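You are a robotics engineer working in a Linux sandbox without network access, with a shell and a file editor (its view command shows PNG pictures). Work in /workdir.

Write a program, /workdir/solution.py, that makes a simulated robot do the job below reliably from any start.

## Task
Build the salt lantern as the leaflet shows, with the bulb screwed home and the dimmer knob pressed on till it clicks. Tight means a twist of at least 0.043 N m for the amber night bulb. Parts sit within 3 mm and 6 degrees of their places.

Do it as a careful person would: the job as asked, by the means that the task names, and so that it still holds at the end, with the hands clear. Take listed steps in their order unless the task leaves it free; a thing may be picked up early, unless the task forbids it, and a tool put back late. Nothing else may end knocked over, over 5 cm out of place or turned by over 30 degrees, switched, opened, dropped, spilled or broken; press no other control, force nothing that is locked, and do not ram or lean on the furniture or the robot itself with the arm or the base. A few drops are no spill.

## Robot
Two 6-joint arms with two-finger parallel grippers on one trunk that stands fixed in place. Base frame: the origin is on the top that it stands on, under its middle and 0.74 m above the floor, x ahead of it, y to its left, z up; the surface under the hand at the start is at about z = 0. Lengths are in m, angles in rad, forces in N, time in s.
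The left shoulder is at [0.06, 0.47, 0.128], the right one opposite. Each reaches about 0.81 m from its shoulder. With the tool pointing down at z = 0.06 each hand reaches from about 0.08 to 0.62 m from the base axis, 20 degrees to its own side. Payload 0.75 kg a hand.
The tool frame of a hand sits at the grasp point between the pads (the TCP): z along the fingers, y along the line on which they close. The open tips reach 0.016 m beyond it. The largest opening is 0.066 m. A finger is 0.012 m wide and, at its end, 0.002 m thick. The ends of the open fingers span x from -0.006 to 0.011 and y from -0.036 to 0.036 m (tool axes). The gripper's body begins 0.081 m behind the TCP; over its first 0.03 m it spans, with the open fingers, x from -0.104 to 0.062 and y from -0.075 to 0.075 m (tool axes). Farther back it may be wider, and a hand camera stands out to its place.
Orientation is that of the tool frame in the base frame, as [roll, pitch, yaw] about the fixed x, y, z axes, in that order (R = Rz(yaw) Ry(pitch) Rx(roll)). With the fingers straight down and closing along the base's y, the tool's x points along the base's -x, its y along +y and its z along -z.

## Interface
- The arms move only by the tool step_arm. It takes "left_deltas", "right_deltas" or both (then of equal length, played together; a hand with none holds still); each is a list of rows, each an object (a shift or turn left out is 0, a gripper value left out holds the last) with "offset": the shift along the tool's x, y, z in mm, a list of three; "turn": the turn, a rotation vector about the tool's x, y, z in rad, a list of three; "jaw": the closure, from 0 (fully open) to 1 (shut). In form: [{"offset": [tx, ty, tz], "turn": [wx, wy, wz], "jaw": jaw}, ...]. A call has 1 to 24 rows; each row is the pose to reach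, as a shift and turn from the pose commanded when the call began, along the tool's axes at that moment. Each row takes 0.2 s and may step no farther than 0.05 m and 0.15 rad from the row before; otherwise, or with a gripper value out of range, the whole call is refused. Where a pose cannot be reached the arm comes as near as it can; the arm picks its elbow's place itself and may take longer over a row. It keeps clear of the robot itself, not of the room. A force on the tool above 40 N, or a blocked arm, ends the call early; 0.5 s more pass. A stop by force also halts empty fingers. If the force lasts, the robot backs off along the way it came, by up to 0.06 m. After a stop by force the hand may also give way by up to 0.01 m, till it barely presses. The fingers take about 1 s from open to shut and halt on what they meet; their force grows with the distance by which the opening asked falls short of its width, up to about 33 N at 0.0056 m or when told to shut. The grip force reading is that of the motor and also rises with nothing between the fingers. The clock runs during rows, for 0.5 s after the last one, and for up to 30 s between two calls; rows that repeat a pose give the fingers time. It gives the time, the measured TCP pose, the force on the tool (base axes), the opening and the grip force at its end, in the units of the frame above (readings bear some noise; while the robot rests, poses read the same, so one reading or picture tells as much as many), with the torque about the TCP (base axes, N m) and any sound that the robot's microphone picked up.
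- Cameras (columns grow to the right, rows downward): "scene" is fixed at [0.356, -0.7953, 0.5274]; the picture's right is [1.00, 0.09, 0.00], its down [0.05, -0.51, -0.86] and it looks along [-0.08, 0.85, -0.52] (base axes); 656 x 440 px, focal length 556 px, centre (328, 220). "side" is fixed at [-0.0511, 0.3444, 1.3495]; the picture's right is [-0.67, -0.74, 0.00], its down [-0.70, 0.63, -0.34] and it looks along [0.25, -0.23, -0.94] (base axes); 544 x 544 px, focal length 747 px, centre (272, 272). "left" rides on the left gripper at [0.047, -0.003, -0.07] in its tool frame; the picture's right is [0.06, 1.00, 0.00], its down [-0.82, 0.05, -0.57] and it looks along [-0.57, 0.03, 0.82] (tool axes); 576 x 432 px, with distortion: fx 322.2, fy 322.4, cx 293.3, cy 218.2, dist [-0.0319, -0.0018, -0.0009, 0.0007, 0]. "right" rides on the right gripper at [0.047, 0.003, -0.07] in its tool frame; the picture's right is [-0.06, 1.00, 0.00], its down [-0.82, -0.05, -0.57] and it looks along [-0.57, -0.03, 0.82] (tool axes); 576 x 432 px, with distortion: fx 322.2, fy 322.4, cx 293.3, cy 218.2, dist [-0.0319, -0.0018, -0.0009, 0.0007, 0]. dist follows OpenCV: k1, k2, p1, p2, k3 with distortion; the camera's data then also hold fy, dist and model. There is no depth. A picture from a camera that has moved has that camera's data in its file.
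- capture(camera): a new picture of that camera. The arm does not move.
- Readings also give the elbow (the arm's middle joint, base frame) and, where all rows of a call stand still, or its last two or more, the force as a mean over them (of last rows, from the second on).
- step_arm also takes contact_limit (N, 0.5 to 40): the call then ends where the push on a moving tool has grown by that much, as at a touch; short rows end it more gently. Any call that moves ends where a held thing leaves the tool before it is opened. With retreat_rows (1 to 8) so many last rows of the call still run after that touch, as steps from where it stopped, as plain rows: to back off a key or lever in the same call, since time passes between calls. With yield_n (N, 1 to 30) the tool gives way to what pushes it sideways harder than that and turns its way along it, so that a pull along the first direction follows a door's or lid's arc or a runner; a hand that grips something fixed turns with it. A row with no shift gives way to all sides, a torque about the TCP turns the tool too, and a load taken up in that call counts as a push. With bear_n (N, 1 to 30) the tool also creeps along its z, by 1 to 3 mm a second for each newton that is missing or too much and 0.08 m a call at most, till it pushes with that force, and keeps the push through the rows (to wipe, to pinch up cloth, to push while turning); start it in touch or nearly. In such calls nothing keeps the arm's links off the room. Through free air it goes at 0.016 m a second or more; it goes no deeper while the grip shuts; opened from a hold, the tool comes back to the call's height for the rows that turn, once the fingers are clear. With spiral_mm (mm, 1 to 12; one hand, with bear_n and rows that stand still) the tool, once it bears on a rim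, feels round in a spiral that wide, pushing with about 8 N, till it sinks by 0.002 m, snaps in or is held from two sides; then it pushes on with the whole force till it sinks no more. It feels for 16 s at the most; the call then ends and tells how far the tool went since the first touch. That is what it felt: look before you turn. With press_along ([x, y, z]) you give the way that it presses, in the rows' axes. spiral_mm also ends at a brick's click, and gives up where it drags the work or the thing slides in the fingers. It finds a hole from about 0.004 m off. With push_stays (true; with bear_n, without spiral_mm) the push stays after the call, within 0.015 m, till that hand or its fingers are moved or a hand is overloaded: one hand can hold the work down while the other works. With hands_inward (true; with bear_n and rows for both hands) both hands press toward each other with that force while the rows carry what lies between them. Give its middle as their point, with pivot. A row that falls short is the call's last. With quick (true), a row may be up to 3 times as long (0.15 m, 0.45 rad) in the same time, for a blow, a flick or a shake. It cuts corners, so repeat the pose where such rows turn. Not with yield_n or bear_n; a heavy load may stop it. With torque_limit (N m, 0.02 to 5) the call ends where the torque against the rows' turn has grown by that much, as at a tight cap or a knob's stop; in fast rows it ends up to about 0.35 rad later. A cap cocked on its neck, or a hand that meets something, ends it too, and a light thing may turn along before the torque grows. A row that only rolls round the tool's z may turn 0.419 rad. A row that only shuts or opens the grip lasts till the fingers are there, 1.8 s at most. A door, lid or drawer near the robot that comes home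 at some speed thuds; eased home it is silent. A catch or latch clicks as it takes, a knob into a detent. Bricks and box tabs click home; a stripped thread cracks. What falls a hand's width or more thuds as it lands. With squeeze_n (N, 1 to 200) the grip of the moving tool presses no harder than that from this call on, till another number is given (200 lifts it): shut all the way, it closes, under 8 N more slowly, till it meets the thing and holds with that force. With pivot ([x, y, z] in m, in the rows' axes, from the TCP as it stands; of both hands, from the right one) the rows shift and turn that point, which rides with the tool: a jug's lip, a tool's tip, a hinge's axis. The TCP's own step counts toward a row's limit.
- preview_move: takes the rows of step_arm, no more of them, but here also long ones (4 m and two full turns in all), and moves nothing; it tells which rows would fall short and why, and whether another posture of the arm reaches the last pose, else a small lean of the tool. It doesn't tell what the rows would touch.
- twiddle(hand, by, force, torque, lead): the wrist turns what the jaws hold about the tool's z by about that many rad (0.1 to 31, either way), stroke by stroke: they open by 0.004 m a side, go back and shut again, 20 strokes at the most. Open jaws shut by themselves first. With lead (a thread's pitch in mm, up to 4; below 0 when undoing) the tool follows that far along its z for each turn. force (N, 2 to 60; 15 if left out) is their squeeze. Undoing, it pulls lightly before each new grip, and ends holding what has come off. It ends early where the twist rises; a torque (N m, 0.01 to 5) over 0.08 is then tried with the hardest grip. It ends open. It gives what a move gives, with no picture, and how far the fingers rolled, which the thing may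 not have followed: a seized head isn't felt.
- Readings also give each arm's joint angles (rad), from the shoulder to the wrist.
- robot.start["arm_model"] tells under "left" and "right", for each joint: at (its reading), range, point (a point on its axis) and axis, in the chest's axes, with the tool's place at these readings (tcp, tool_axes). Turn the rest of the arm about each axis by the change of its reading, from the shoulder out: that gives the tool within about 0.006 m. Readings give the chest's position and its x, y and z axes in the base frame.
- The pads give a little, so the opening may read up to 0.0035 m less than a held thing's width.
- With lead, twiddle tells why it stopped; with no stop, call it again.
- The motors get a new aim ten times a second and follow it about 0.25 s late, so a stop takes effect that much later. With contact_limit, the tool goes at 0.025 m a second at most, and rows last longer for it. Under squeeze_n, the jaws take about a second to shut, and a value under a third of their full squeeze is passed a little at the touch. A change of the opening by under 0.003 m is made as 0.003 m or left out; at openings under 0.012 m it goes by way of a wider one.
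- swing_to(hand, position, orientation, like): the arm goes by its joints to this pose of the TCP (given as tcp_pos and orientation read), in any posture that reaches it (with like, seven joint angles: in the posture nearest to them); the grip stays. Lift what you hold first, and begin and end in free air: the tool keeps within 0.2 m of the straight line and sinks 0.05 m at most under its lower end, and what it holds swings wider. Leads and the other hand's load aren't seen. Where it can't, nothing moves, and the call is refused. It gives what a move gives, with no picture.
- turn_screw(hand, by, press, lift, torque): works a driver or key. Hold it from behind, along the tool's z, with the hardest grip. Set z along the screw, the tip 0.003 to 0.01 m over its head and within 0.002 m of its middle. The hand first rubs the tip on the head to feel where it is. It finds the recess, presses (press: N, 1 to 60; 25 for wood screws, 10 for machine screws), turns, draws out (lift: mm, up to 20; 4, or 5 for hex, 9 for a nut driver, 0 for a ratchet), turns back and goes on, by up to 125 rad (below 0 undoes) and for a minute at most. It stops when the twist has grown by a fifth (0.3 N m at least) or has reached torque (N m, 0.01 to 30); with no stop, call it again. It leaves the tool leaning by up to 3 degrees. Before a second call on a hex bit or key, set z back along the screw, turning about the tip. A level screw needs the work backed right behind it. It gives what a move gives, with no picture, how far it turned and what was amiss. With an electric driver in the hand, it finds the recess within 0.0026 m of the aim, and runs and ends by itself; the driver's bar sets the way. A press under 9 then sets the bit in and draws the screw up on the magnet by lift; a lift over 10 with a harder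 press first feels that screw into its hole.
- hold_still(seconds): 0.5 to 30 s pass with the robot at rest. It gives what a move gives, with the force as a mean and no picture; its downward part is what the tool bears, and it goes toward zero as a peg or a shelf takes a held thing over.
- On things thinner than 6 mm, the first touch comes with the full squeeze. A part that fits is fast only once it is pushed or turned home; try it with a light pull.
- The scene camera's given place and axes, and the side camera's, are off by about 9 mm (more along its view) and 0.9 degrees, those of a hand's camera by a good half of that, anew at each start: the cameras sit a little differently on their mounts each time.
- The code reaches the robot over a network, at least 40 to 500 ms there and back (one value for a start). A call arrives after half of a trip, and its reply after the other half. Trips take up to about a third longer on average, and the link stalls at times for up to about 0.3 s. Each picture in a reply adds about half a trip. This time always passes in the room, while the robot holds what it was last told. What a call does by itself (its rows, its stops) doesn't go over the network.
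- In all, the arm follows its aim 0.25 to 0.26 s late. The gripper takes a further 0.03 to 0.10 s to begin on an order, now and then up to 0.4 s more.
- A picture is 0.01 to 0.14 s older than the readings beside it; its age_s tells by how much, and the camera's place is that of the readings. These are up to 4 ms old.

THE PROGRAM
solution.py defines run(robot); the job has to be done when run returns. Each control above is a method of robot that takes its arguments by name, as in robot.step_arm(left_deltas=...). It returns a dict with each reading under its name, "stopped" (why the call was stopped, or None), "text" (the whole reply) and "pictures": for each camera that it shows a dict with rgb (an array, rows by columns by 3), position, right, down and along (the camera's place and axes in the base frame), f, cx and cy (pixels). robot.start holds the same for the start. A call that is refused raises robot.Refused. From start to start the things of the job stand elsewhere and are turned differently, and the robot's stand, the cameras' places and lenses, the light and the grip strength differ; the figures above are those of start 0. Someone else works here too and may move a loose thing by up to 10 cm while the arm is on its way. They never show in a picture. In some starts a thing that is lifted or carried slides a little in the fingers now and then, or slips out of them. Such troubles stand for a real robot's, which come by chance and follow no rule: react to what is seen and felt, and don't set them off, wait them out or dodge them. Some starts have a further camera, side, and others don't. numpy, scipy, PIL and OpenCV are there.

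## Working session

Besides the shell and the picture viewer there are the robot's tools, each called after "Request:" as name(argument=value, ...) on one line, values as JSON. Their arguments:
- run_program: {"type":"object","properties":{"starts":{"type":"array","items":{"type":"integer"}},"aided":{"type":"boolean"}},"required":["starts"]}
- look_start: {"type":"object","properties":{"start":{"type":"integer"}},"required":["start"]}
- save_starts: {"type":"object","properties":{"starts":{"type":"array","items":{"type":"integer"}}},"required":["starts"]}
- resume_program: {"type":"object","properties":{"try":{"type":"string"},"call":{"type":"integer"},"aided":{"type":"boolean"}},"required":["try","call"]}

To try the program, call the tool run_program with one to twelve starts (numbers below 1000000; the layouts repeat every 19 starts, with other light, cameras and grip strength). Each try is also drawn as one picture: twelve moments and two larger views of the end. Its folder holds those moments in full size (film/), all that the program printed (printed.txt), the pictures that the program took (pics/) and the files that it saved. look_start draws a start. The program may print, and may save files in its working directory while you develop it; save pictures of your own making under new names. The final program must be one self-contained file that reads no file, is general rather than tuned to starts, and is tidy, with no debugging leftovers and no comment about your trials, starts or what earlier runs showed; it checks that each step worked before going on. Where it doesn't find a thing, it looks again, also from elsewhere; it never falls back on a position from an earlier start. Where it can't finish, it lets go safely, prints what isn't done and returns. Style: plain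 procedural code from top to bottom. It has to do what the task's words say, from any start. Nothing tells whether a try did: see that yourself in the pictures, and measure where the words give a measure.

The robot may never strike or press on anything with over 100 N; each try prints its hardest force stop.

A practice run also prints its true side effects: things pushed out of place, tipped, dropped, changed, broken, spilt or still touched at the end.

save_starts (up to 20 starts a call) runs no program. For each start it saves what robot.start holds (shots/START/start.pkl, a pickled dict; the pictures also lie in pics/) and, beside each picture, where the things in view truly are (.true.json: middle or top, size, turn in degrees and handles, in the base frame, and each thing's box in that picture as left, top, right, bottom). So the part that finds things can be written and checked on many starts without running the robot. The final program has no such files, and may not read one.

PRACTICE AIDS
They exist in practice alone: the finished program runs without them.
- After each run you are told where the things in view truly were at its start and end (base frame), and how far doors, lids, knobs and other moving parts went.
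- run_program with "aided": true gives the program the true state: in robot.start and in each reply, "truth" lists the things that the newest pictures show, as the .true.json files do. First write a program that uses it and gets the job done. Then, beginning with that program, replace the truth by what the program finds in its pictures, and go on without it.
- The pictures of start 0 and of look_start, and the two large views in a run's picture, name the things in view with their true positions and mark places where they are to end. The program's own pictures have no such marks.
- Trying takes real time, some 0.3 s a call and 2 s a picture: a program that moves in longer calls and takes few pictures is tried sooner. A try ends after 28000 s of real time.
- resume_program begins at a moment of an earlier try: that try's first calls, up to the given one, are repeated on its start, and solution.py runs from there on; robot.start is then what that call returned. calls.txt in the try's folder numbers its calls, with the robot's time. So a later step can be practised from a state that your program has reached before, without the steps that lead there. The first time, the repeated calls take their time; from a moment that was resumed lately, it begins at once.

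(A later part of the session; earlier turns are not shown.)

```bash
cd /workdir && cat src/i_handle.py
```

```text
# ---------------------------------------------------------------- taking

SQUEEZE = {'bulb': 15}


def is_aloft(f):
    """Whether a part is being handed over."""
    return f['least'][2] > 2 * MM


def find_close(job, views, name):
    """Finds a part that is a few millimetres from where it was thought to be."""
    f, kind = job['scene'][name], kind_of(name)
    at = world_of(job['scene'], name)
    aloft = is_aloft(f)
    steps = np.r_[0, np.arange(-10.5, 11, 1.5) if aloft else np.arange(-21, 22, 1.5)] * MM
    yaws = np.r_[0, np.arange(-40, 41, 5)] if kind == 'bulb' else np.r_[0, np.arange(-9, 10, 1.5)] * (kind not in LOOSE)
    x, y, z, yaw = grid_of(steps, steps, steps if aloft else [0.0], [0.0] if aloft or not yaws.any() else yaws * DEG)
    middle = apply(at, SHAPES[kind]['solids'][0, :3])
    poses = likely_poses(job, views, name, pose(middle) @ flat(x, y, z, yaw) @ pose(-middle) @ at, 5)
    doubt = np.maximum(f['doubt'], (f['least'] > 0) * doubt_of(2, 1, 1, 1))
    best = try_poses(job, views, name, [at, *poses], doubt, (6, 3))[0]
    if best['support'] > 0.6 and best['count'] > 25:
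        f.update(at=best['at'], guess=best['at'], missing=False, support=best['support'])


def eye_up(job, name, *hands):
    """Looks at a thing, and makes sure that it is where it was or close by."""
    views = look(job, *hands)
    f = job['scene'][name]
    if f['support'] < 0.72 and f['count'] > (60 if name == 'plinth' else 11):
        find_close(job, views, name)
        demand(not f['missing'], f'the {kind_of(name)} is not where it was')
    return views


def draw_back(job, hand, gap, distance, upward=0.0):
    """Opens the fingers and draws the hand back along them."""
    set_jaw(job, hand, min(WIDEST, gap))
    tool = true_tool(job, hand)
    slide(job, hand, pose(distance * unit(upward * UP - tool[:3, 2])) @ tool, 0.006)


def pick_up(job, name, hand, hold):
    """Takes a part with this grip (in its own axes)."""
    scene, kind = job['scene'], kind_of(name)
    back = depth_of(kind, hold) + 0.012
    job['failed grips'].append(world_of(scene, name) @ hold)
    set_jaw(job, hand, OPENING[kind])
    far, near = (joints_to(job, hand, world_of(scene, name) @ hold @ shift(z=-back - more)) for more in (0.018, 0.004))
    demand(travel(job, hand, far if np.isfinite(strain_of(far)) else near), f'there is no way to the {kind}')
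    views = eye_up(job, name, hand)
    if kind == 'bulb' and not is_aloft(scene[name]):
        check_turn(job, views, name)
    for _ in range(2):
        slide(job, hand, world_of(scene, name) @ hold @ shift(z=-back), 0.004)
        eye_up(job, name, hand)
        target = world_of(scene, name) @ hold
        aside = np.linalg.norm(apply(inv(target), true_tool(job, hand)[:3, 3])[:2])
        if aside < 0.004:
            break
    demand(aside < 0.01, f'the hand does not get in line with the {kind}')
    scene[name]['missing'] = scene[name]['count'] > 30 and scene[name]['support'] < 0.68
    demand(not scene[name]['missing'], f'what lies there does not look like the {kind}')
    arrived = glide(job, hand, joints_to(job, hand, np.array([target @ shift(z=-d) for d in (back - 0.008, back / 2, 0)])),
                    0.004, free=False)
    off = apply(inv(true_tool(job, hand)) @ target, PAD) - PAD
    if arrived and np.linalg.norm(off) < 0.007:
        set_jaw(job, hand, 0.0, squeeze_n=SQUEEZE.get(kind, 200))
        send(job, hand, [job[hand]['aim']] * 3)
        if abs(job[hand]['gap'] + 0.0015 - WIDTH[kind]) < 0.004:
            put(job, name, pose(off * (1, 0, 1)) @ inv(hold), 0.0, hand)
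            scene[name]['width'], job['failed grips'] = job[hand]['gap'], []
            return
    draw_back(job, hand, OPENING[kind], back)
    raise Setback(f'the fingers did not get hold of the {kind}')


def lift(job, hand, rise, stride=0.006):
    return slide(job, hand, shift(z=rise) @ true_tool(job, hand), stride)


def held_at(job, name):
    f = job['scene'][name]
    return true_tool(job, f['parent']) @ f['carried']


def hand_over(job, name, seats, rise):
    """Passes a held part to the other hand, for a grip that suits one of the seats."""
    scene, kind = job['scene'], kind_of(name)
    held = scene[name]
    giver, taker = held['parent'], OTHER[held['parent']]
    _, _, tool, hold = plan_passing(job, name, [(0.0, giver, inv(held['at']))], seats, rise)
    demand(tool is not None and park(job, taker) and travel(job, giver, joints_to(job, giver, tool)),
           f'the {kind} cannot be handed over')
    views = look(job, giver)
    if kind == 'bulb':
        check_turn(job, views, name)
    put(job, name, inv(scene['board']['at']) @ held_at(job, name), doubt_of(2.5, 2.5, 1.5, 0 if kind in LOOSE else 1.5))
    try:
        pick_up(job, name, taker, hold)
    except Setback:
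        scene[name] = held
        raise
    draw_back(job, giver, OPENING[kind], depth_of(kind, inv(held['at'])) + 0.035)
    look(job, taker)
    park(job, giver)


# ---------------------------------------------------------------- placing
# For each kind: the depths under the rim that its foot is brought to on its way in, and the depth that proves it in.

ENTRY = {'knob': ((-2, 1, 4), 1.8), 'reflector': ((-2, 3, 8), 4), 'bulb': ((-2, 2, 6), 2.5), 'post': ((-1, 6, 10), 6.5),
         'tile': ((-2, 3, 8), 4), 'roof': ((-2, 3, 8), 4), 'dome': ((-2, 3, 7), 4)}
ASIDES = MM * np.array([(0, 0), (0, 0), (1, 0), (-1, 0), (0, 1), (0, -1)])


def joints_for(job, name, poses):
    """The readings at which the held part has these poses, in the plinth's axes."""
    f = job['scene'][name]
    return joints_to(job, f['parent'], world_of(job['scene'], 'plinth') @ np.array(poses) @ inv(f['carried']))


def carry(job, name, poses, stride=0.0015, **options):
    return glide(job, job['scene'][name]['parent'], joints_for(job, name, poses), stride, **options)


def off_seat(job, name, seat):
    """Where the held part is, in its seat's axes."""
    return six_of(inv(world_of(job['scene'], 'plinth') @ seat) @ held_at(job, name))


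def rim_of(kind):
    """Points, in a part's axes, around where it first meets what takes it."""
    half = MM * np.array({'tile': (8, 46), 'roof': (74, 74), 'reflector': (27, 27), 'dome': (27, 27)}.get(kind, (15, 15)))
    return np.array([(a * half[0], b * half[1], z) for a, b in CORNERS for z in (0.0, 0.008)])


def way_in(kind, toward, depths):
    """A part's poses, in its seat's axes, with its lowest point at these depths (mm) under the rim that takes it.
    It leans toward the shoulder and rights itself as it sinks, which keeps every joint moving one way. A post goes in
    corner first and is drawn into that corner of its hole."""
    depths, entry = np.array(depths, float), seats_of(kind)[1]
    if kind == 'post':
        corner = np.sign(toward) * (1, 1, 0)
        lean = np.interp(depths, (-24, -1, 6, 11, 14), (20, 14, 9.5, 3, 0)) * DEG
        inside = np.interp(depths, (-1, 6, 10, 14), (4, -3, -2, 0.6)) * MM
        return np.array([pose((0.0136 - u) * corner + (entry - d * MM) * UP, rot(a * unit(np.cross(UP, corner))))
                         @ pose(-0.013 * corner) for d, a, u in zip(depths, lean, inside)])
    axis = spun(30 * DEG, 2) @ unit(np.cross(UP, toward))
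    return np.array([pose((entry - d * MM) * UP, rot((ENTRY[kind][0][-1] - d) * 0.2 * DEG * axis)) for d in depths])


def depth_in(job, name, seat):
    """How far the held part is under the rim: a post with its lowest corner, a tile and the roof with their highest."""
    kind = kind_of(name)
    half = {'post': (0.013, 0.013), 'tile': (0, 0.043), 'roof': (POST_REACH, POST_REACH)}.get(kind, (0, 0))
    heights = apply(nudge(off_seat(job, name, seat)), np.c_[np.array(CORNERS) * half, np.zeros(4)])[:, 2]
    return seats_of(kind)[1] - (heights.min() if kind == 'post' else heights.max())


def choose_lean(job, name, seat):
    """The way, in the seat's axes, that the part is best leant on its way in."""
    hand, kind = job['scene'][name]['parent'], kind_of(name)
    toward = unit(apply(inv(world_of(job['scene'], 'plinth') @ seat), SHOULDER[hand]) * (1, 1, 0))
    solids, balls = fixed_obstacles(job, hand, name), hand_balls(job[hand]['gap'])
    options = []
    for angle in (0, 45, -45, 90, -90, 135, -135, 180):
        q = joints_for(job, name, seat @ way_in(kind, spun(angle * DEG, 2) @ toward, (-20, -8, 3, ENTRY[kind][0][-1])))
        room = clearances(job, hand, q, solids, balls).min()
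        options.append((min(strain_of(q).max(), 50) + abs(angle) / 60 + 4 * max(0, 1 - room / 0.009) ** 2, angle))
    return spun(min(options)[1] * DEG, 2) @ toward


def watch(job, name, seat, toward):
    """Brings the free hand's camera to see the seat's rim from across the working hand's line of sight, and from
    outside that hand's way in and out."""
    scene, kind = job['scene'], kind_of(name)
    hand, entry = scene[name]['parent'], seats_of(kind)[1]
    spots = apply(world_of(scene, 'plinth') @ seat @ shift(z=entry + MM), rim_of(kind))
    way = joints_for(job, name, [*seat @ way_in(kind, toward, (-1, 8)), seat @ shift(z=entry / 3), seat])
    home = true_tool(job, hand, way[-1])
    way = [*way, joints_to(job, hand, pose(0.06 * unit(UP - home[:3, 2])) @ home)]
    sight = spots.mean(0) - world_of(scene, hand + ' eye')[:3, 3]
    angles = np.array((30, 45, 60, 120, 135, 150) if kind == 'tile' else (30, 50, 70, 90, 110, 130, 150))
    avoid = job['watched from'].setdefault(name, [])
    go_to_look(job, OTHER[hand], spots, (0.20, 0.24, 0.29, 0.34), np.array([30, 38, 22, 48]) * DEG,
               np.arctan2(sight[1], sight[0]) + np.r_[angles, -angles] * DEG, avoid, way)
    avoid.append(world_of(scene, OTHER[hand] + ' eye')[:3, 3])


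def on_posts(job, kind, seat):
    """A tile's or the roof's seat, moved to where the tops of its posts really are."""
    if kind not in ('tile', 'roof'):
        return seat
    posts = [(seats_of('post', k)[0][0], job['scene'][job['built']['post', k]]['at']) for k in range(4)]
    tops = np.array([[apply(at, POST_HIGH * UP)[:2] @ (1, 1j) for at in pair] for pair in posts])
    meant, real = tops[np.abs(tops[:, 0] - seat[:2, 3] @ (1, 1j)) < 0.08].T
    yaw = np.angle(((real - real.mean()) * (meant - meant.mean()).conj()).sum())
    return flat(real.mean().real, real.mean().imag, 0.0, yaw) @ shift(-meant.mean().real, -meant.mean().imag) @ seat


def enter(job, name, seat, toward, aside):
    """Tries once to bring the held part's foot into its seat; tells whether it went in."""
    f, kind = job['scene'][name], kind_of(name)
    hand, (depths, enough) = f['parent'], ENTRY[kind]
    for _ in range(3):
        hover = on_posts(job, kind, seat) @ shift(*aside) @ way_in(kind, toward, (-20, -8))
        carry(job, name, hover[:1], 0.006)
        carry(job, name, hover[1:])
        eye_up(job, 'plinth', hand, OTHER[hand])
        demand(not f['missing'], f'the {kind} is not seen in the hand')
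        goal = on_posts(job, kind, seat) @ shift(*aside)
        off = off_seat(job, name, goal @ way_in(kind, toward, [-8])[0])
        is_over = np.linalg.norm(off[:2]) < (0.004 if kind == 'post' else 0.002)
        if is_over and abs(off[2]) < 0.005 and np.linalg.norm(off[3:]) < 2.5 * DEG:
            break
    demand(np.linalg.norm(off[:3]) < 0.008, f'the {kind} cannot be brought over its place')
    carry(job, name, goal @ way_in(kind, toward, depths), free=False, rest=2)
    look(job, hand, OTHER[hand])
    return not f['missing'] and depth_in(job, name, seat) > enough * MM


def lower(job, name, seat):
    """Lowers the entered part, upright, on to its seat; tells whether it got there."""
    start = off_seat(job, name, seat)[2]
    if start > 0.016:
        heights = np.linspace(start, 0.008, int(start / 0.02) + 2)[1:]
        if not carry(job, name, [seat @ shift(z=z) for z in heights], 0.003, free=False, contact_limit=16):
            return False
    return carry(job, name, [seat @ shift(z=-0.001)], 0.002, free=False, rest=2)


def draw_out(job, name, seat):
    """Lifts the held part clear of the rim; from deep down it first goes up the seat's own line, so as not to bind."""
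    hand, entry = job['scene'][name]['parent'], seats_of(kind_of(name))[1]
    height = off_seat(job, name, seat)[2]
    if height < entry - 0.02:
        carry(job, name, [seat @ shift(z=z) for z in np.linspace(height, entry - 0.01, 5)], 0.003, free=False)
    lift(job, hand, max(0, entry - off_seat(job, name, seat)[2]) + 0.012, 0.003)
    if job[hand]['lost']:
        lift(job, hand, 0.02)
        renew_aim(job, hand)


def missed_parts(job):
    """The built-in posts, tiles and roof that the last picture of their place did not show."""
    return [name for name in job['built'].values() if kind_of(name) in BOXES and job['scene'][name]['missing']]


def insert(job, name, seat):
    """Brings the held part into its seat, and keeps hold of it."""
    scene, kind = job['scene'], kind_of(name)
    hand, entry = scene[name]['parent'], seats_of(kind)[1]
    toward = choose_lean(job, name, seat)
    park(job, OTHER[hand])
    demand(travel(job, hand, joints_for(job, name, seat @ way_in(kind, toward, [-22]))[0]),
           f'there is no way to carry the {kind}')
    watch(job, name, seat, toward)
    for aside in ASIDES:
        if enter(job, name, seat, toward, aside):
            if kind == 'bulb':
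                carry(job, name, [seat @ shift(z=entry - 0.008)], free=False)
                return
            if lower(job, name, on_posts(job, kind, seat)) or (kind == 'knob' and job['clicked']):
                look(job, hand, OTHER[hand])
                if off_seat(job, name, seat)[2] < (0.015 if kind == 'tile' else 0.005):
                    return
        draw_out(job, name, on_posts(job, kind, seat))
        views = look(job, hand, OTHER[hand])
        demand(not missed_parts(job), 'a part that was built in is not seen in its place')
        if kind == 'tile':
            check_turn(job, views, name)
        demand(plan_seat(job, name, world_of(scene, 'plinth') @ seat[None], entry + 0.012)[1] is not None,
               f'the {kind} has swung in the fingers')
    raise Setback(f'the {kind} does not go in')


def let_go(job, name, at, parent='plinth'):
    """Leaves the held part at this pose."""
    f, kind = job['scene'][name], kind_of(name)
    put(job, name, at, doubt_of(1, 2, 1, 0 if kind in LOOSE else 1), parent, doubt_of(0.4, 0.4, 0.3, 0.3))
    draw_back(job, f['parent'], WIDTH[kind] + 0.014, depth_of(kind, inv(f['at'])) + 0.015, 1.0)


def unbuild(job, name):
    """Takes a part for loose again, where it is."""
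    scene = job['scene']
    job['built'] = {seat: other for seat, other in job['built'].items() if other != name}
    job['clicked'] &= name != 'knob'
    missing = scene[name]['missing']
    put(job, name, inv(scene['board']['at']) @ world_of(scene, name), doubt_of(2, 2, 2, 0 if name in LOOSE else 2),
        least=doubt_of(2, 1, 2, 0 if name in LOOSE else 2))
    scene[name]['missing'] = missing


def free_places(job, hand, reach):
    """Level places on the mat and the table with this much room round them."""
    solids = obstacles(job, hand)
    solids = solids[solids[:, 2] + solids[:, 14] > 0.01]
    points = np.column_stack(grid_of(np.arange(-0.26, 0.12, 0.025), np.arange(-0.38, 0.39, 0.025), [0.0]))
    places = []
    for point in on_board(job, *points):
        level, inside = level_at(job, point)
        if reach < abs(inside) < 0.5 and depth_to(solids, point[None] + 0.015 * UP)[0] > reach + 0.05:
            places.append(point + level * UP)
    return np.reshape(places, (-1, 3))


def plan_rest(job, name, attitudes):
    """The pose in which the held part is best put down on a free place, in one of these attitudes; or None."""
    f, kind = job['scene'][name], kind_of(name)
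    hand = f['parent']
    places = free_places(job, hand, {'post': 0.03, 'tile': 0.05, 'roof': 0.09}.get(kind, 0.025))
    rests = np.array([spin @ rest @ roll for rest in attitudes for spin in ROUND[::2]
                      for roll in (spins_of(kind)[::3] if abs(rest[2, 2]) < 0.5 else ROUND[:1])])
    poses = (pose(places)[:, None] @ rests).reshape(-1, 4, 4)
    tools = shift(z=0.003) @ poses @ inv(f['at'])
    costs = (reach_cost(job, hand, tools, 0.03) + 6 * np.abs(poses[:, 2, 2] - attitudes[0][2, 2])
             + 20 * np.linalg.norm(poses[:, :2, 3] - (0.27, 0.25 * np.sign(SHOULDER[hand][1])), axis=1)
             + 3 * (1 + tools[:, 2, 2]))
    costs[np.argsort(costs)[600:]] = np.inf
    _, i = cheapest_clear(job, hand, tools, costs, 0.03, fixed_obstacles(job, hand, name), hand_balls(OPENING[kind]))
    return None if i is None else poses[i]


def set_aside(job, name):
    """Puts the held part down: if possible the right way up, at worst as it hangs in the fingers."""
    scene, kind = job['scene'], kind_of(name)
    hand, at = scene[name]['parent'], scene[name]['at']
    rest = plan_rest(job, name, RESTS[kind])
    if rest is None:
        rest = plan_rest(job, name, [unsunk(kind, pose(-UP, DOWN) @ at)])
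    demand(rest is not None and park(job, OTHER[hand])
           and travel(job, hand, joints_to(job, hand, shift(z=0.033) @ rest @ inv(at))),
           f'there is no place to put the {kind} down')
    look(job, hand)
    down = inv(world_of(scene, 'plinth')) @ np.array([shift(z=z) @ rest for z in (0.008, -0.001)])
    carry(job, name, down, 0.003, free=False, rest=2)
    let_go(job, name, inv(scene['board']['at']) @ rest, 'board')
    unbuild(job, name)
```

```bash
cd /workdir && cat src/i_raise.py src/c_parts.py
```

```text
# ---------------------------------------------------------------- raising a tile that lies flat
# The jaws cannot span it. It is shoved against a side of the mat, a rack or the plinth, tipped up there with one
# finger, let sink back on to the other and gripped. An edge's axes: origin in its middle, x across the tile, z up.

TILE_EDGES = ((pose((0, 0, TILE_HIGH), [(0, 0, 1), (0, 1, 0), (-1, 0, 0)]), TILE_HIGH),
              (pose((0, 0.045, TILE_HIGH / 2), [(0, 0, 1), (-1, 0, 0), (0, -1, 0)]), 0.090))
SHOVING_GAP, TIPPING_GAP, CATCHING_GAP = 0.050, 0.022, 0.038
TIPPING_PUSH = 10
EASY_REACH = np.array([0.17, 0.2, 0.0])


def edges_of(at):
    """For each edge of a lying tile: its pose, the way across the tile, and the tile's pose in its axes."""
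    at = at @ turn(z=np.pi * (at[2, 0] < 0))
    return [(each @ side, across, inv(side)) for each in (at, at @ TILE_OVER) for side, across in TILE_EDGES]


def levelled(side):
    return flat(*side[:3, 3], yaw_of(side))


def poke(gap, roll, lean, tilt=0.0):
    """The tool's pose, in an edge's level axes, with the foremost side of its fingertips on the edge."""
    axes = DOWN @ spun(roll, 2)
    return pose(axes=spun(-lean, 1) @ axes @ spun(tilt, 1)) @ pose(-TIP - axes[0] * (0.005, gap / 2 + 0.002, 0))


def coming_in(side, hold):
    return [levelled(side) @ shift(-0.008, 0, z) @ hold for z in (0.04, 0.015, 0)]


def tipping(side, across, roll, tilt):
    """An edge's poses while the tile is tipped up about the opposite one, and the tool's; the last are the grip's."""
    pivot = levelled(side @ shift(across))
    angles = *np.linspace(np.arcsin(-side[2, 0]), 75 * DEG, 9), 72 * DEG
    sides = [pivot @ turn(y=angle) @ shift(-across) for angle in angles]
    tools = [levelled(each) @ poke(TIPPING_GAP, roll, lean, tilt) for each, lean in zip(sides, np.linspace(8, 57, 9) * DEG)]
    return sides, tools + [sides[-1] @ shift(0.026) @ poke(-0.004, roll, np.pi / 2, tilt)]


def way_cost(job, hand, tools, gap, solids):
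    """The strain of going through these tool poses; infinite if the hand would come too near the solids."""
    q, balls = joints_to(job, hand, np.array(tools)), hand_balls(gap)
    balls[:, 3] += np.clip(0.08 * (TIP[2] - balls[:, 2]) - 0.003, -0.003, 0.005)
    is_smooth = np.isfinite(strain_of(q).max()) and np.abs(np.diff(q, axis=0)).max() < 1.2
    return strain_of(q).max() if is_smooth and clearances(job, hand, q, solids, balls).min() > 0 else np.inf


def plan_tipping(job, side, across, solids):
    """The cost, hand, roll and tilt for tipping a tile up by this edge."""
    options = []
    for roll, tilt in zip(*grid_of((np.pi / 2, -np.pi / 2), np.arange(-40, 41, 20) * DEG)):
        tools = coming_in(side, poke(TIPPING_GAP, roll, 8 * DEG, tilt)) + tipping(side, across, roll, tilt)[1]
        options += [(way_cost(job, hand, tools, TIPPING_GAP, solids) + 6 * tilt ** 2, hand, roll, tilt) for hand in HANDS]
    return min(options)


def plan_shove(job, side, goal, solids):
    """The cost, hand, roll and lean for shoving an edge to the goal with both fingertips."""
    options = []
    for roll, lean in zip(*grid_of((0, np.pi), np.array([-10, 5, 25, 45]) * DEG)):
        hold = poke(SHOVING_GAP, roll, lean)
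        tools = coming_in(side, hold) + [levelled(blend(side, goal, part)) @ hold for part in np.linspace(0, 1, 6)]
        extra = 2 + 15 * np.linalg.norm((goal - side)[:3, 3]) + 2 * (lean - 0.3) ** 2
        options += [(way_cost(job, hand, tools, SHOVING_GAP, solids) + extra, hand, roll, lean) for hand in HANDS]
    return min(options)


def runs_of(side, across, solids):
    """How far five points of the opposite edge can go level before they meet one of the solids. Its corners may graze."""
    steps = np.arange(0, 0.24, 0.002)
    points = apply(side, [(across, y * MM, z * MM) for y in (-36, -10, 0, 10, 36) for z in (-3, 3)])
    points = points[:, None] + np.outer(steps, levelled(side)[:3, 0])
    met = depth_to(solids, points.reshape(-1, 3)).reshape(5, 2, -1).min(1) < 0.0005
    return np.where(met.any(1), steps[met.argmax(1)], np.inf)


def squared(side, across, to):
    """An edge's pose when the tile has been turned about its middle till it is square to this pose."""
    middle = pose(apply(side, (across / 2, 0, 0)))
    return middle @ turn(z=wrap(yaw_of(to) - yaw_of(side), np.pi / 2)) @ inv(middle) @ side


def berth_of(job, side, across, solids):
    """Where an edge is when the tile has been shoved square against a side of the board or the plinth; or None."""
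    for wall in ('board', 'plinth'):
        square = squared(side, across, world_of(job['scene'], wall))
        runs = runs_of(square, across, obstacles(job, None, [name for name in job['scene'] if name != wall]))[1:4]
        if runs.max() < min(1, runs_of(square, across, solids).min() + 0.005):
            return pose(runs[1] * levelled(square)[:3, 0]) @ square
    return None


def is_berthed(side, berth):
    return (berth is not None and np.linalg.norm((berth - side)[:3, 3]) < 0.009
            and berth[:3, 0] @ side[:3, 0] > np.cos(7 * DEG))


def plan_raising(job, name):
    """The cost of bringing a tile to where it can be tipped up, with two shoves at most; the number of the edge to push
    first, and its goal. Where there is no such way, any shove is better than none."""
    at, solids = world_of(job['scene'], name), fixed_obstacles(job, None, name)
    rim = np.column_stack(grid_of([0.0], np.linspace(-0.045, 0.045, 7), np.linspace(0, TILE_HIGH, 7)))

    def finish(side, across):
        berth = berth_of(job, side, across, solids)
        cost = np.inf if berth is None else plan_tipping(job, berth, across, solids)[0]
        if np.isfinite(cost) and not is_berthed(side, berth):
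            cost += plan_shove(job, side, berth, solids)[0]
        return cost, berth

    plans = [(*finish(side, across), k) for k, (side, across, _) in enumerate(edges_of(at))]
    for k, (side, across, tile) in enumerate(edges_of(at)):
        for start in (side, squared(side, across, job['scene']['board']['at'])):
            for distance in np.arange(0.02, min(0.2, runs_of(start, across, solids).min() - 0.004), 0.025):
                goal = pose(distance * levelled(start)[:3, 0]) @ start
                cost = plan_shove(job, side, goal, solids)[0]
                if cost >= min(plan[0] for plan in plans):
                    break
                sunk = shift(z=min(0, 0.007 - depth_to(solids, apply(goal @ tile, rim)).min())) @ goal @ tile
                fallback = 40 + 100 * np.linalg.norm(apply(sunk, rim).mean(0) - EASY_REACH) + 5 * job['dice'].random()
                plans.append((cost + min(fallback, *[finish(*each[:2])[0] for each in edges_of(sunk)]), goal, k))
    cost, goal, k = min(plans, key=lambda plan: plan[0])
    return cost, k, goal


def come_to_edge(job, name, k, hand, gap, hold):
    """Brings the fingertips down beside an edge of a lying tile, and gives what edges_of tells of it."""
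    def way():
        return joints_to(job, hand, np.array(coming_in(edges_of(world_of(job['scene'], name))[k][0], hold)))

    park(job, OTHER[hand])
    set_jaw(job, hand, gap)
    demand(travel(job, hand, way()[0]), 'there is no way to the tile')
    for step in (1, 2):
        eye_up(job, name, hand)
        demand(glide(job, hand, way()[step:step + 1], 0.003, free=False), 'the fingers do not get beside the tile')
    return edges_of(world_of(job['scene'], name))[k]


def shove(job, name, k, goal):
    scene = job['scene']
    _, hand, roll, lean = plan_shove(job, edges_of(world_of(scene, name))[k][0], goal, fixed_obstacles(job, None, name))
    hold = poke(SHOVING_GAP, roll, lean)
    side, _, tile = come_to_edge(job, name, k, hand, SHOVING_GAP, hold)
    tools = np.array([levelled(blend(side, goal @ shift(0.002), part)) @ hold for part in np.linspace(0, 1, 8)])
    glide(job, hand, joints_to(job, hand, tools), 0.004, free=False)
    forget(job, name)
    job['last seen'][name] = goal @ tile @ shift(z=TILE_HIGH / 2)
    slide(job, hand, pose(0.04 * UP - 0.012 * goal[:3, 0]) @ true_tool(job, hand), 0.006)


def tip_up(job, name, k):
    """Tips a berthed tile up, pushing it along itself all the while, and takes it."""
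    solids = fixed_obstacles(job, None, name)
    side, across, _ = edges_of(world_of(job['scene'], name))[k]
    _, hand, roll, tilt = plan_tipping(job, berth_of(job, side, across, solids), across, solids)
    side, across, tile = come_to_edge(job, name, k, hand, TIPPING_GAP, poke(TIPPING_GAP, roll, 8 * DEG, tilt))
    berth = berth_of(job, side, across, solids)
    demand(is_berthed(side, berth), 'the tile has no backing')
    sides, tools = tipping(berth, across, roll, tilt)
    goals = joints_to(job, hand, np.array(tools))
    pressed = [q + TIPPING_PUSH * each[:3, 0] @ slopes_of(lambda q: apply(true_tool(job, hand, q), TIP), q) / STIFFNESS
               for q, each in zip(goals[:-1], sides)]
    forget(job, name)
    if glide(job, hand, [goals[0], *pressed, goals[-2]], 0.004, free=False):
        set_jaw(job, hand, CATCHING_GAP)
        slide(job, hand, tools[-1], 0.004, free=False)
        set_jaw(job, hand, 0.0, squeeze_n=200)
        send(job, hand, [job[hand]['aim']] * 3)
    if abs(job[hand]['gap'] + 0.0015 - WIDTH['tile']) > 0.004:
        draw_back(job, hand, CATCHING_GAP, 0.04, 1.0)
        raise Setback('the tile did not tip up')
    put(job, name, inv(tools[-1]) @ sides[-1] @ tile, 0.0, hand)
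    job['scene'][name]['width'] = job[hand]['gap']
    return hand


def raise_tile(job, name):
    """Takes up a tile that lies too flat for the jaws; gives the hand that holds it."""
    for _ in range(6):
        cost, k, goal = plan_raising(job, name)
        if not np.isfinite(cost):
            break
        if is_berthed(edges_of(world_of(job['scene'], name))[k][0], goal):
            return tip_up(job, name, k)
        shove(job, name, k, goal)
        demand(find_fallen(job, name, job['last seen'][name][:3, 3]), 'the tile is not to be found')
        demand(not ways_to_take(job, name), 'the tile lies otherwise than expected')
    forget(job, name)
    raise Setback('the tile seems to lie where the hands cannot take it')
# ---------------------------------------------------------------- the kit
# The board's axes: x away from the robot, origin under the mat's middle. The plinth's origin is the foot of its
# socket. Every other part has its origin in the middle of its underside and stands along z as it is built in.

CORNERS = ((1, -1), (1, 1), (-1, 1), (-1, -1))
MAT_TOP = 0.006
RACK_TOP = 0.021
PLINTH_HIGH = 0.030
POST_REACH = 0.054
HOLE_DEEP = 0.014
POST_HIGH = 0.116
TILE_HIGH = 0.100
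ROOF_HIGH = 0.012
SOCKET_HIGH = 0.026
SHAFT_AT = -0.096
SHAFT_HIGH = 0.0075
STAND_AT = (-0.080, -0.145)
POSTS_AT = [(0.050 + 0.035 * a, -0.185 + 0.035 * b) for a, b in CORNERS]
TILES_AT = [(x, 0.175) for x in (-0.075, -0.025, 0.025, 0.075)]
ROOF_AT = (-0.020, 0.335, 0.020)


def board_shape():
    blocks = [(0.050, -0.185, 0.120, 0.120), (*STAND_AT, 0.040, 0.040), (0.0, 0.175, 0.190, 0.120)]
    return shape([pit(rectangle(0, 0, 0.280, 0.840), MAT_TOP), circle(*STAND_AT, RACK_TOP, 0.0073, 12)]
                 + [prism(rectangle(*b), MAT_TOP, RACK_TOP, 4 * MM, False) for b in blocks]
                 + [pit(rectangle(*at, 0.0294, 0.0294), RACK_TOP, 4 * MM) for at in POSTS_AT],
                 [block(*b, 0, RACK_TOP) for b in blocks] + [block(0, 0, 0.280, 0.840, 0, MAT_TOP)])


def plinth_shape():
    slab = (0, -0.018, 0.164, 0.200)
    return shape([prism(rectangle(*slab), -PLINTH_HIGH, 0, 4 * MM, False), circle(0, 0, SOCKET_HIGH, 0.0073, 16)]
                 + [pit(rectangle(a * POST_REACH, b * POST_REACH, 0.0272, 0.0272), 0) for a, b in CORNERS],
                 [block(*slab, -PLINTH_HIGH, 0), rod(0, 0, 0.0102, 0, SOCKET_HIGH),
                  rod(0, SHAFT_AT, 0.0027, 0, SHAFT_HIGH)],
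                 [lathe(0, 0, [(0.0102, 0), (0.0102, SOCKET_HIGH)], 3 * MM),
                  lathe(0, SHAFT_AT, [(0.0027, 0), (0.0027, SHAFT_HIGH)])])


def post_shape():
    """Its grooves open to -x and +y."""
    w, near, far, deep, top = 0.013, -0.0045, 0.0089, 0.005, POST_HIGH
    outline = [(-w, -w), (w, -w), (w, w), (far, w), (far, w - deep), (near, w - deep), (near, w),
               (-w, w), (-w, -near), (deep - w, -near), (deep - w, -far), (-w, -far)]
    return shape([prism(outline, 0, top, 2.7 * MM)],
                 [block(deep / 2, -deep / 2, 2 * w - deep, 2 * w - deep, 0, top),
                  block((near - w) / 2, (w - near) / 2, w + near, w + near, 0, top),
                  block((w + far) / 2, 0, w - far, 2 * w, 0, top), block(0, -(w + far) / 2, 2 * w, w - far, 0, top),
                  rod(0, 0, 0.004, top, top + 0.010)],
                 [lathe(0, 0, [(0.004, top), (0.004, top + 0.010)], 2.6 * MM)])


def tile_shape():
    return shape([prism(rectangle(0, 0, 0.012, 0.090), 0, TILE_HIGH, 3 * MM)],
                 [block(0, 0, 0.011, 0.089, 0.0005, TILE_HIGH - 0.0005)], rounding=0.0015)


def roof_shape():
    return shape([prism(rectangle(0, 0, 0.146, 0.146), 0, ROOF_HIGH, 4 * MM), circle(0, 0, ROOF_HIGH, 0.0216, 30)]
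                 + [circle(a * POST_REACH, b * POST_REACH, ROOF_HIGH, 0.0046, 10) for a, b in CORNERS],
                 [block(0, 0, 0.146, 0.146, 0, ROOF_HIGH)])


def leaflet_shape(wide=0.210):
    """It leans back from its lower edge, which runs along y. Its last picture is a dark oblong."""
    back, high = 0.180, 0.268
    slope, face = unit((back, 0, high)), unit((-high, 0, back))
    edges = []
    for outline in (rectangle(0, 0.1614, 2 * wide, 0.3228), rectangle(-0.1485, 0.0643, 0.086, 0.1025)):
        ring = [(0, y, 0) + up * slope for y, up in outline]
        edges += [edge(a, b, face, face) for a, b in zip(ring, ring[1:] + ring[:1])]
    return shape(edges, [block(back * (1 + s) / 2, 0, back * (1 - s), 2 * wide, high * (s - 1 / 12), high * s)
                         for s in np.arange(1, 12) / 12])


def knob_shape():
    return shape([circle(0, 0, 0.016, 0.0116, 30), circle(0, 0, 0, 0.003, 8, -UP)], [rod(0, 0, 0.0127, 0, 0.015)],
                 [lathe(0, 0, MM * np.array([(12.4, 0.5), (12.9, 1.5), (12.9, 14.6), (11.6, 16)]))])


def reflector_shape():
    return shape([circle(0, 0, 0.012, 0.022, 36), circle(0, 0, 0.004, 0.011, 22), circle(0, 0, 0, 0.011, 22, -UP)],
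                 [rod(0, 0, 0.026, 0, 0.004)],
                 [lathe(0, 0, [(0.026, 0), (0.026, 0.012)], 2.5 * MM)])


BULB_GLASS = MM * np.array([(10.5, 14.2), (13.1, 22), (13.1, 46.8), (11.2, 54), (7.1, 58), (1.3, 60)])
END_FOR_END = shift(z=0.074) @ turn(x=np.pi)
TILE_SIDEWAYS = shift(z=TILE_HIGH / 2) @ turn(x=np.pi / 2) @ shift(z=-TILE_HIGH / 2)
TILE_OVER = TILE_SIDEWAYS @ TILE_SIDEWAYS


def bulb_shape():
    return shape([], [rod(0, 0, 0.010, 0.015, 0.054), rod(0, 0, 0.0124, 0.022, 0.047), rod(0, 0, 0.0055, 0, 0.059)],
                 [lathe(0, 0, BULB_GLASS, 1.7 * MM), lathe(0, 0, MM * np.array([(3, 0), (6.5, 2), (6.5, 20)]), 2.2 * MM)])


def dome_shape():
    """It has a spigot under its body."""
    body = MM * np.array([(26.85, 8.1), (26.95, 12), (26.95, 20), (25.95, 24), (24.9, 28), (22.3, 32), (19.8, 35),
                          (16.5, 38), (12.8, 40), (0, 43)])
    return shape([], [rod(0, 0, 0.0258, 0.008, 0.022), rod(0, 0, 0.019, 0.008, 0.034), rod(0, 0, 0.010, 0.008, 0.040),
                      rod(0, 0, 0.020, 0, 0.008)],
                 [lathe(0, 0, body), lathe(0, 0, [(0.0201, 0), (0.0201, 0.011)], 3 * MM)])


SHAPES = {'board': board_shape(), 'plinth': plinth_shape(), 'post': post_shape(), 'tile': tile_shape(),
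          'roof': roof_shape(), 'leaflet': leaflet_shape(), 'knob': knob_shape(), 'reflector': reflector_shape(),
          'bulb': bulb_shape(), 'dome': dome_shape()}


PARTS = ['knob', 'reflector', 'bulb', 'roof', 'dome'] + [f'{kind} {k}' for kind in ('post', 'tile') for k in range(4)]


def kind_of(name):
    return name.split()[0]
```

```bash
cd /workdir && cat src/j_steps.py; cat tools/t_dome.py
```

```text
# ---------------------------------------------------------------- the steps

COUNT = {'knob': 1, 'reflector': 1, 'bulb': 1, 'post': 4, 'tile': 4, 'roof': 1, 'dome': 1}
TIGHT = 0.065
PITCH = 2.8
STROKE = 3.2


def open_seats(job, kind):
    return [k for k in range(COUNT[kind]) if (kind, k) not in job['built']]


def world_seats(job, kind, k):
    """A seat's equal poses in the world's axes, and the height from which a part is brought down to it."""
    seats, entry = seats_of(kind, k)
    return world_of(job['scene'], 'plinth') @ seats, entry + 0.012


def find_again(job, name):
    """Searches for a thing that is gone, beginning where it was last seen. It may have been moved, or have fallen."""
    if not is_lost(job, name):
        return True
    fallen = name not in job['scene']
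    last = (job['last seen'].get(name, job['scene']['board']['at']) if fallen else world_of(job['scene'], name))[:3, 3]
    if fallen or kind_of(name) in BOXES:
        return find_fallen(job, name, last) or (name in LOOSE and find_things(job, [name]))
    return find_things(job, [name], last) or (name in LOOSE and find_fallen(job, name, last))


def make_room(job, name):
    """Moves a loose part that lies close to this one to a free place; tells whether there was one."""
    def middle(part):
        return apply(world_of(job['scene'], part), SHAPES[kind_of(part)]['solids'][0, :3])

    near = [(np.linalg.norm(middle(other) - middle(name)), other) for other in LOOSE
            if other != name and is_known(job, other) and other not in job['built'].values()]
    for distance, other in sorted(near):
        ways = ways_to_take(job, other) if distance < 0.08 else []
        if ways:
            park(job, OTHER[ways[0][1]])
            pick_up(job, other, *ways[0][1:])
            lift(job, ways[0][1], 0.03)
            look(job, ways[0][1])
            set_aside(job, other)
            return True
    return False


def take_part(job, kind):
    """Takes up the next part: for the open seat that is hardest to reach, the one that suits it best. Fallen parts come
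    first, and last those that could not be taken before."""
    if kind == 'bulb' and kind in job['scene']:
        job['scene'][kind]['missing'] = True
    names = [name for name in PARTS if kind_of(name) == kind and name not in job['built'].values()]
    names = [name for name in names if find_again(job, name)]
    demand(names, f'the {kind} is not to be found')
    names = [name for name in names if name not in job['put off']] or names
    names = [name for name in names if job['scene'][name].get('fallen')] or names
    plans = [min([(*plan_grip(job, name, *world_seats(job, kind, k)), name, k) for name in names], key=lambda plan: plan[0])
             for k in open_seats(job, kind)]
    cost, hand, hold, name, k = max(plans, key=lambda plan: plan[0])
    if cost > 6:
        relay = plan_relay(job, name, *world_seats(job, kind, k))
        cost, hand, hold = min((cost, hand, hold), relay, key=lambda plan: plan[0])
    if cost > 25 and make_room(job, name):
        raise Setback(f'another part lay in the way of the {kind}')
    if hand:
        park(job, OTHER[hand])
        pick_up(job, name, hand, hold)
    elif kind == 'tile' and abs(world_of(job['scene'], name)[2, 0]) > 0.5:
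        hand = raise_tile(job, name)
    else:
        forget(job, name)
        job['put off'].append(name)
        raise Setback(f'the {kind} seems to lie where the hands cannot take it')
    job['meant for'] = k
    lift(job, hand, 0.03)
    look(job, hand)
    return name


def seat_for(job, name):
    """The number and pose of an open seat that the held part can be brought to with the present grip, or None."""
    kind = kind_of(name)
    if kind == 'bulb' and job['scene'][name]['at'][2, 2] > -np.cos(7 * DEG):
        return None
    options = [(*plan_seat(job, name, *world_seats(job, kind, k)), k) for k in open_seats(job, kind)]
    cost, i, k = min(options, key=lambda option: option[0] - 3 * (option[2] == job['meant for']))
    return (k, seats_of(kind, k)[0][i]) if cost < 8 else None


def turn_bulb(job, hand, angle):
    """Turns the bulb between the fingers by this angle at most; tells whether the twist rose."""
    reply = take_in(job, job['robot'].twiddle(hand=hand, by=angle, force=SQUEEZE['bulb'], torque=TIGHT,
                                              lead=PITCH * np.sign(angle)))
    lose_aim(job, hand)
    return 'twist' in str(reply['stopped'])


def off_home(job, name, seat):
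    """How far a part that was let go is from its seat: sideways, above, and in lean."""
    off = six_of(inv(seat) @ job['scene'][name]['at'])
    return np.linalg.norm(off[:2]), off[2], np.linalg.norm(off[3:5])


def build_in(job, kind):
    """Brings one part of this kind to its seat. The bulb gets its first turn."""
    scene = job['scene']
    if held_part(job) and kind_of(held_part(job)) != kind:
        set_aside(job, held_part(job))
    name = held_part(job) or take_part(job, kind)
    for _ in range(3):
        if not seat_for(job, name):
            hand_over(job, name, *world_seats(job, kind, job['meant for']))
    demand(seat_for(job, name), f'no grip was found that suits the {kind}')
    (k, seat), hand = seat_for(job, name), scene[name]['parent']
    insert(job, name, seat)
    if kind == 'bulb':
        park(job, OTHER[hand])
        turn_bulb(job, hand, 2 * np.pi)
    let_go(job, name, seat @ shift(z=0.005 * (kind == 'bulb')))
    job['built'][kind, k] = name
    look(job, hand, OTHER[hand])
    aside, above, lean = off_home(job, name, seat)
    unseen = scene[name]['missing'] or (kind == 'dome' and scene[name]['support'] < 0.7)
    if unseen or aside > 0.004 or above > (0.011 if kind == 'bulb' else 0.004) or lean > 6 * DEG:
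        unbuild(job, name)
        raise Setback(f'the {kind} is not home')


def come_over(job, name, point, aims, costs, gap):
    """Brings the hand that suits best over a point of a part and looks at it; gives that hand and the best of the aims
    (tool poses from the point)."""
    tools, options = pose(apply(world_of(job['scene'], name), point)) @ aims, []
    for hand in HANDS:
        way = np.abs(joints_to(job, hand, tools) - job[hand]['q']).sum(1)
        totals, solids = costs + reach_cost(job, hand, tools, 0.03) + 0.3 * way, fixed_obstacles(job, hand, name)
        options.append((*cheapest_clear(job, hand, tools, totals, 0.03, solids, hand_balls(gap)), hand))
    _, i, hand = min(options, key=lambda option: option[0])
    demand(i is not None and park(job, OTHER[hand]), f'the {name} is out of reach')
    set_jaw(job, hand, gap, squeeze_n=200)
    demand(travel(job, hand, joints_to(job, hand, shift(z=0.02 + gap / 2) @ tools[i])), f'there is no way to the {name}')
    try:
        eye_up(job, name, hand)
    except Setback:
        unbuild(job, name)
        raise
    return hand, aims[i]


def press_knob(job):
    """Presses the knob with the shut fingertips, ever harder, till it clicks."""
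    tilts = np.repeat([0, -12, 12, -24, 24], len(ROUND)) * DEG
    aims = np.tile(ROUND, (5, 1, 1)) @ pose(axes=DOWN @ spun(tilts, 1)) @ pose(-TIP)
    hand, aim = come_over(job, 'knob', 0.016 * UP, aims, 8 * tilts ** 2, 0.0)
    target = pose(apply(world_of(job['scene'], 'knob'), 0.016 * UP)) @ aim
    slide(job, hand, shift(z=0.004) @ target, 0.004)
    steer(job, hand, target, TIP)
    slide(job, hand, shift(z=-0.002) @ target, 0.0015, free=False)
    for _ in range(8):
        if job['clicked'] or job['reply'][hand + '_force'][2] > 31 or not bear_down(job, hand, 5, TIP):
            break
    lift(job, hand, 0.03)
    demand(job['clicked'], 'the knob did not click')


def roll_wrist(job, hand, angle, sink=0.0, **options):
    """Rolls the hand with its last joint till that reads this angle, and lets it sink so far meanwhile."""
    arm = job[hand]
    step = np.r_[(joints_to(job, hand, shift(z=-sink) @ true_tool(job, hand)) - arm['q'])[:5], angle - arm['q'][5]]
    return send(job, hand, np.linspace(arm['aim'], arm['aim'] + step, int(abs(step[5]) / 0.14) + 2)[1:], **options)


def run_bulb_down(job, hand, height):
    """Turns the loose bulb in strokes of the wrist, till it is nearly this much lower."""
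    sink = PITCH * MM * STROKE / (2 * np.pi)
    for _ in range(min(3, int((height - 0.001) / sink))):
        roll_wrist(job, hand, -STROKE / 2)
        set_jaw(job, hand, 0.0, squeeze_n=SQUEEZE['bulb'])
        send(job, hand, [job[hand]['aim']] * 2)
        is_loose = roll_wrist(job, hand, STROKE / 2, sink, torque_limit=1.5 * TIGHT)
        set_jaw(job, hand, OPENING['bulb'])
        if not is_loose:
            break
    roll_wrist(job, hand, -STROKE / 2)


def tighten_bulb(job):
    """Screws the bulb down till the twist has risen twice running, and looks whether it is home. If it jammed before,
    it is first turned back."""
    scene, seat = job['scene'], seats_of('bulb')[0][0]
    hand, aim = come_over(job, 'bulb', 0.041 * UP, ROUND @ pose(PAD[2] * UP, DOWN), 0.0, OPENING['bulb'])
    target = pose(apply(world_of(scene, 'plinth'), (scene['bulb']['at'][2, 3] + 0.041) * UP)) @ aim
    slide(job, hand, shift(z=0.01) @ target, 0.005)
    slide(job, hand, target, 0.003)
    steer(job, hand, target, PAD * UP, 0.5 * MM)
    if job['jammed']:
        turn_bulb(job, hand, -3.0)
    else:
        run_bulb_down(job, hand, off_home(job, 'bulb', seat)[1])
    risen = turn_bulb(job, hand, 5.0) and turn_bulb(job, hand, 1.5) and true_tool(job, hand)[2, 3] > target[2, 3] - 0.022
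    put(job, 'bulb', seat, doubt_of(0.5, 3, 0.5, 0), 'plinth', doubt_of(0.3, 0.3, 0.3, 0))
    draw_back(job, hand, OPENING['bulb'], 0.04)
    spots = apply(world_of(scene, 'bulb'), np.outer((0.015, 0.04, 0.06), UP))
    go_to_look(job, OTHER[hand], spots, (0.2, 0.25), np.array([30, 40]) * DEG)
    eye_up(job, 'bulb', OTHER[hand], hand)
    job['tight'] = risen and off_home(job, 'bulb', seat)[1] < 0.002
    job['jammed'] = risen and not job['tight']
    demand(job['tight'], 'the bulb is not screwed home')


def check_built(job):
    """Looks from other sides for the built-in parts that a picture missed; one that stays unseen is built in anew."""
    for name in missed_parts(job):
        f, avoid = job['scene'][name], []
        f['doubt'] = doubt_of(1.5, 2, 1, 1)
        spots = apply(world_of(job['scene'], name), f['form']['edges'][::12, :3])
        hand = 'right' if spots[:, 1].mean() < 0.05 else 'left'
        hand = OTHER[hand] if load_of(job, hand) else hand
        for _ in range(3):
            if f['missing'] and park(job, OTHER[hand]):
                go_to_look(job, hand, spots, (0.24, 0.29), np.array([45, 60, 35]) * DEG, avoid=avoid)
                look(job, hand)
                avoid.append(world_of(job['scene'], hand + ' eye')[:3, 3])
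        if f['missing']:
            print(f'A {kind_of(name)} has left its place.')
            unbuild(job, name)


def whats_left(job):
    """The steps that are not done, in the leaflet's order."""
    steps = []
    for kind in COUNT:
        steps += [kind] * len(open_seats(job, kind))
        steps += ['pressing the knob'] * (kind == 'knob' and not job['clicked'])
        steps += ['tightening the bulb'] * (kind == 'bulb' and not job['tight'])
    return steps


def do_step(job, step):
    demand(find_again(job, 'plinth'), 'the plinth is not to be found')
    if step == 'pressing the knob':
        press_knob(job)
    elif step == 'tightening the bulb':
        tighten_bulb(job)
    else:
        build_in(job, step)


def attempt(job, action, *arguments):
    """Tells whether an action went through."""
    try:
        action(job, *arguments)
    except (Setback, job['robot'].Refused) as setback:
        print(f'Setback: {setback}.')
        return False
    return True


def run(robot):
    job = new_job(robot)
    setbacks = 0 if attempt(job, survey) else np.inf
    while whats_left(job) and setbacks < 9:
        setbacks = 0 if attempt(job, do_step, whats_left(job)[0]) else setbacks + 1
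        attempt(job, check_built)
        held = held_part(job)
        if held and (setbacks == 9 or (setbacks % 3 == 0 and kind_of(held) != 'tile')):
            attempt(job, set_aside, held)
    for hand in HANDS:
        attempt(job, park, hand)
    print('Not done: ' + ', '.join(whats_left(job)) + '.' if whats_left(job) else 'The lantern is built.')
import sys;sys.path.insert(0,'/workdir/tools')
from rr import *
import time
if sys.argv[1]=='rich':
    f=M.SHAPES['dome'];f['edges']=np.vstack([circle(0, 0, 0.0081, 0.02685, 40, -UP), circle(0, 0, 0, 0.0193, 30, -UP)])
k=np.arange(150)
ATT=shift(z=0.016)@pose(axes=spun(2.4*k,2)@spun(np.arccos(1-k/74.5),1))@shift(z=-0.016)
SH=pose(np.column_stack(grid_of(*[np.array([0,-2,2,-4,4,-6.5,6.5,-9,9])*MM]*3)))
tilt=lambda T:np.degrees(np.arccos(np.clip(T[2,2],-1,1)))
for run in sys.argv[2:]:
    D=load(run);mk=pickle.load(open(f'/workdir/runs/{run}/marks.pkl','rb'))
    n0=min(n for k,(n,b) in mk.items() if k=='roof in')+6
    for l in D['looks']:
        if l[0]<n0: continue
        job,views=at_look(D,l[0]);t=time.time();name='dome'
        if 'dome' not in job['scene'] or job['scene']['dome']['count']<40: continue
        tr=[t_ for c in D['calls'] if l[0]-1<=c[0]<=l[0] for t_ in c[3].get('truth',[]) if 'dome' in t_['name']]
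        at=world_of(job['scene'],name);par=world_of(job['scene'],job['scene'][name]['parent'])
        same=try_poses(job,views,name,[at],doubt_of(2,3,2,0),(10,6,3))[0]
        if same['support']>0.85: continue
        poses=SH@(at@ATT)[:,None];sc=np.array([edge_scores(job,views,name,p) for p in poses])
        top=np.argsort(-sc.max(1))[:12]
        others=try_poses(job,views,name,poses[top,sc.argmax(1)[top]],doubt_of(3,3,8,0),(6,4,3));other=max(others,key=lambda f:f['count']*(f['support']-0.6))
        print(run[-3:],l[0],len(views),job['scene'][name]['parent'][:5],'true',tr[0]['tilt'] if tr else None,f"| same {tilt(par@same['at']):.0f} {same['support']:.2f}/{same['count']} | other {tilt(par@other['at']):.0f} {other['support']:.2f}/{other['count']}",round(time.time()-t,1))
```

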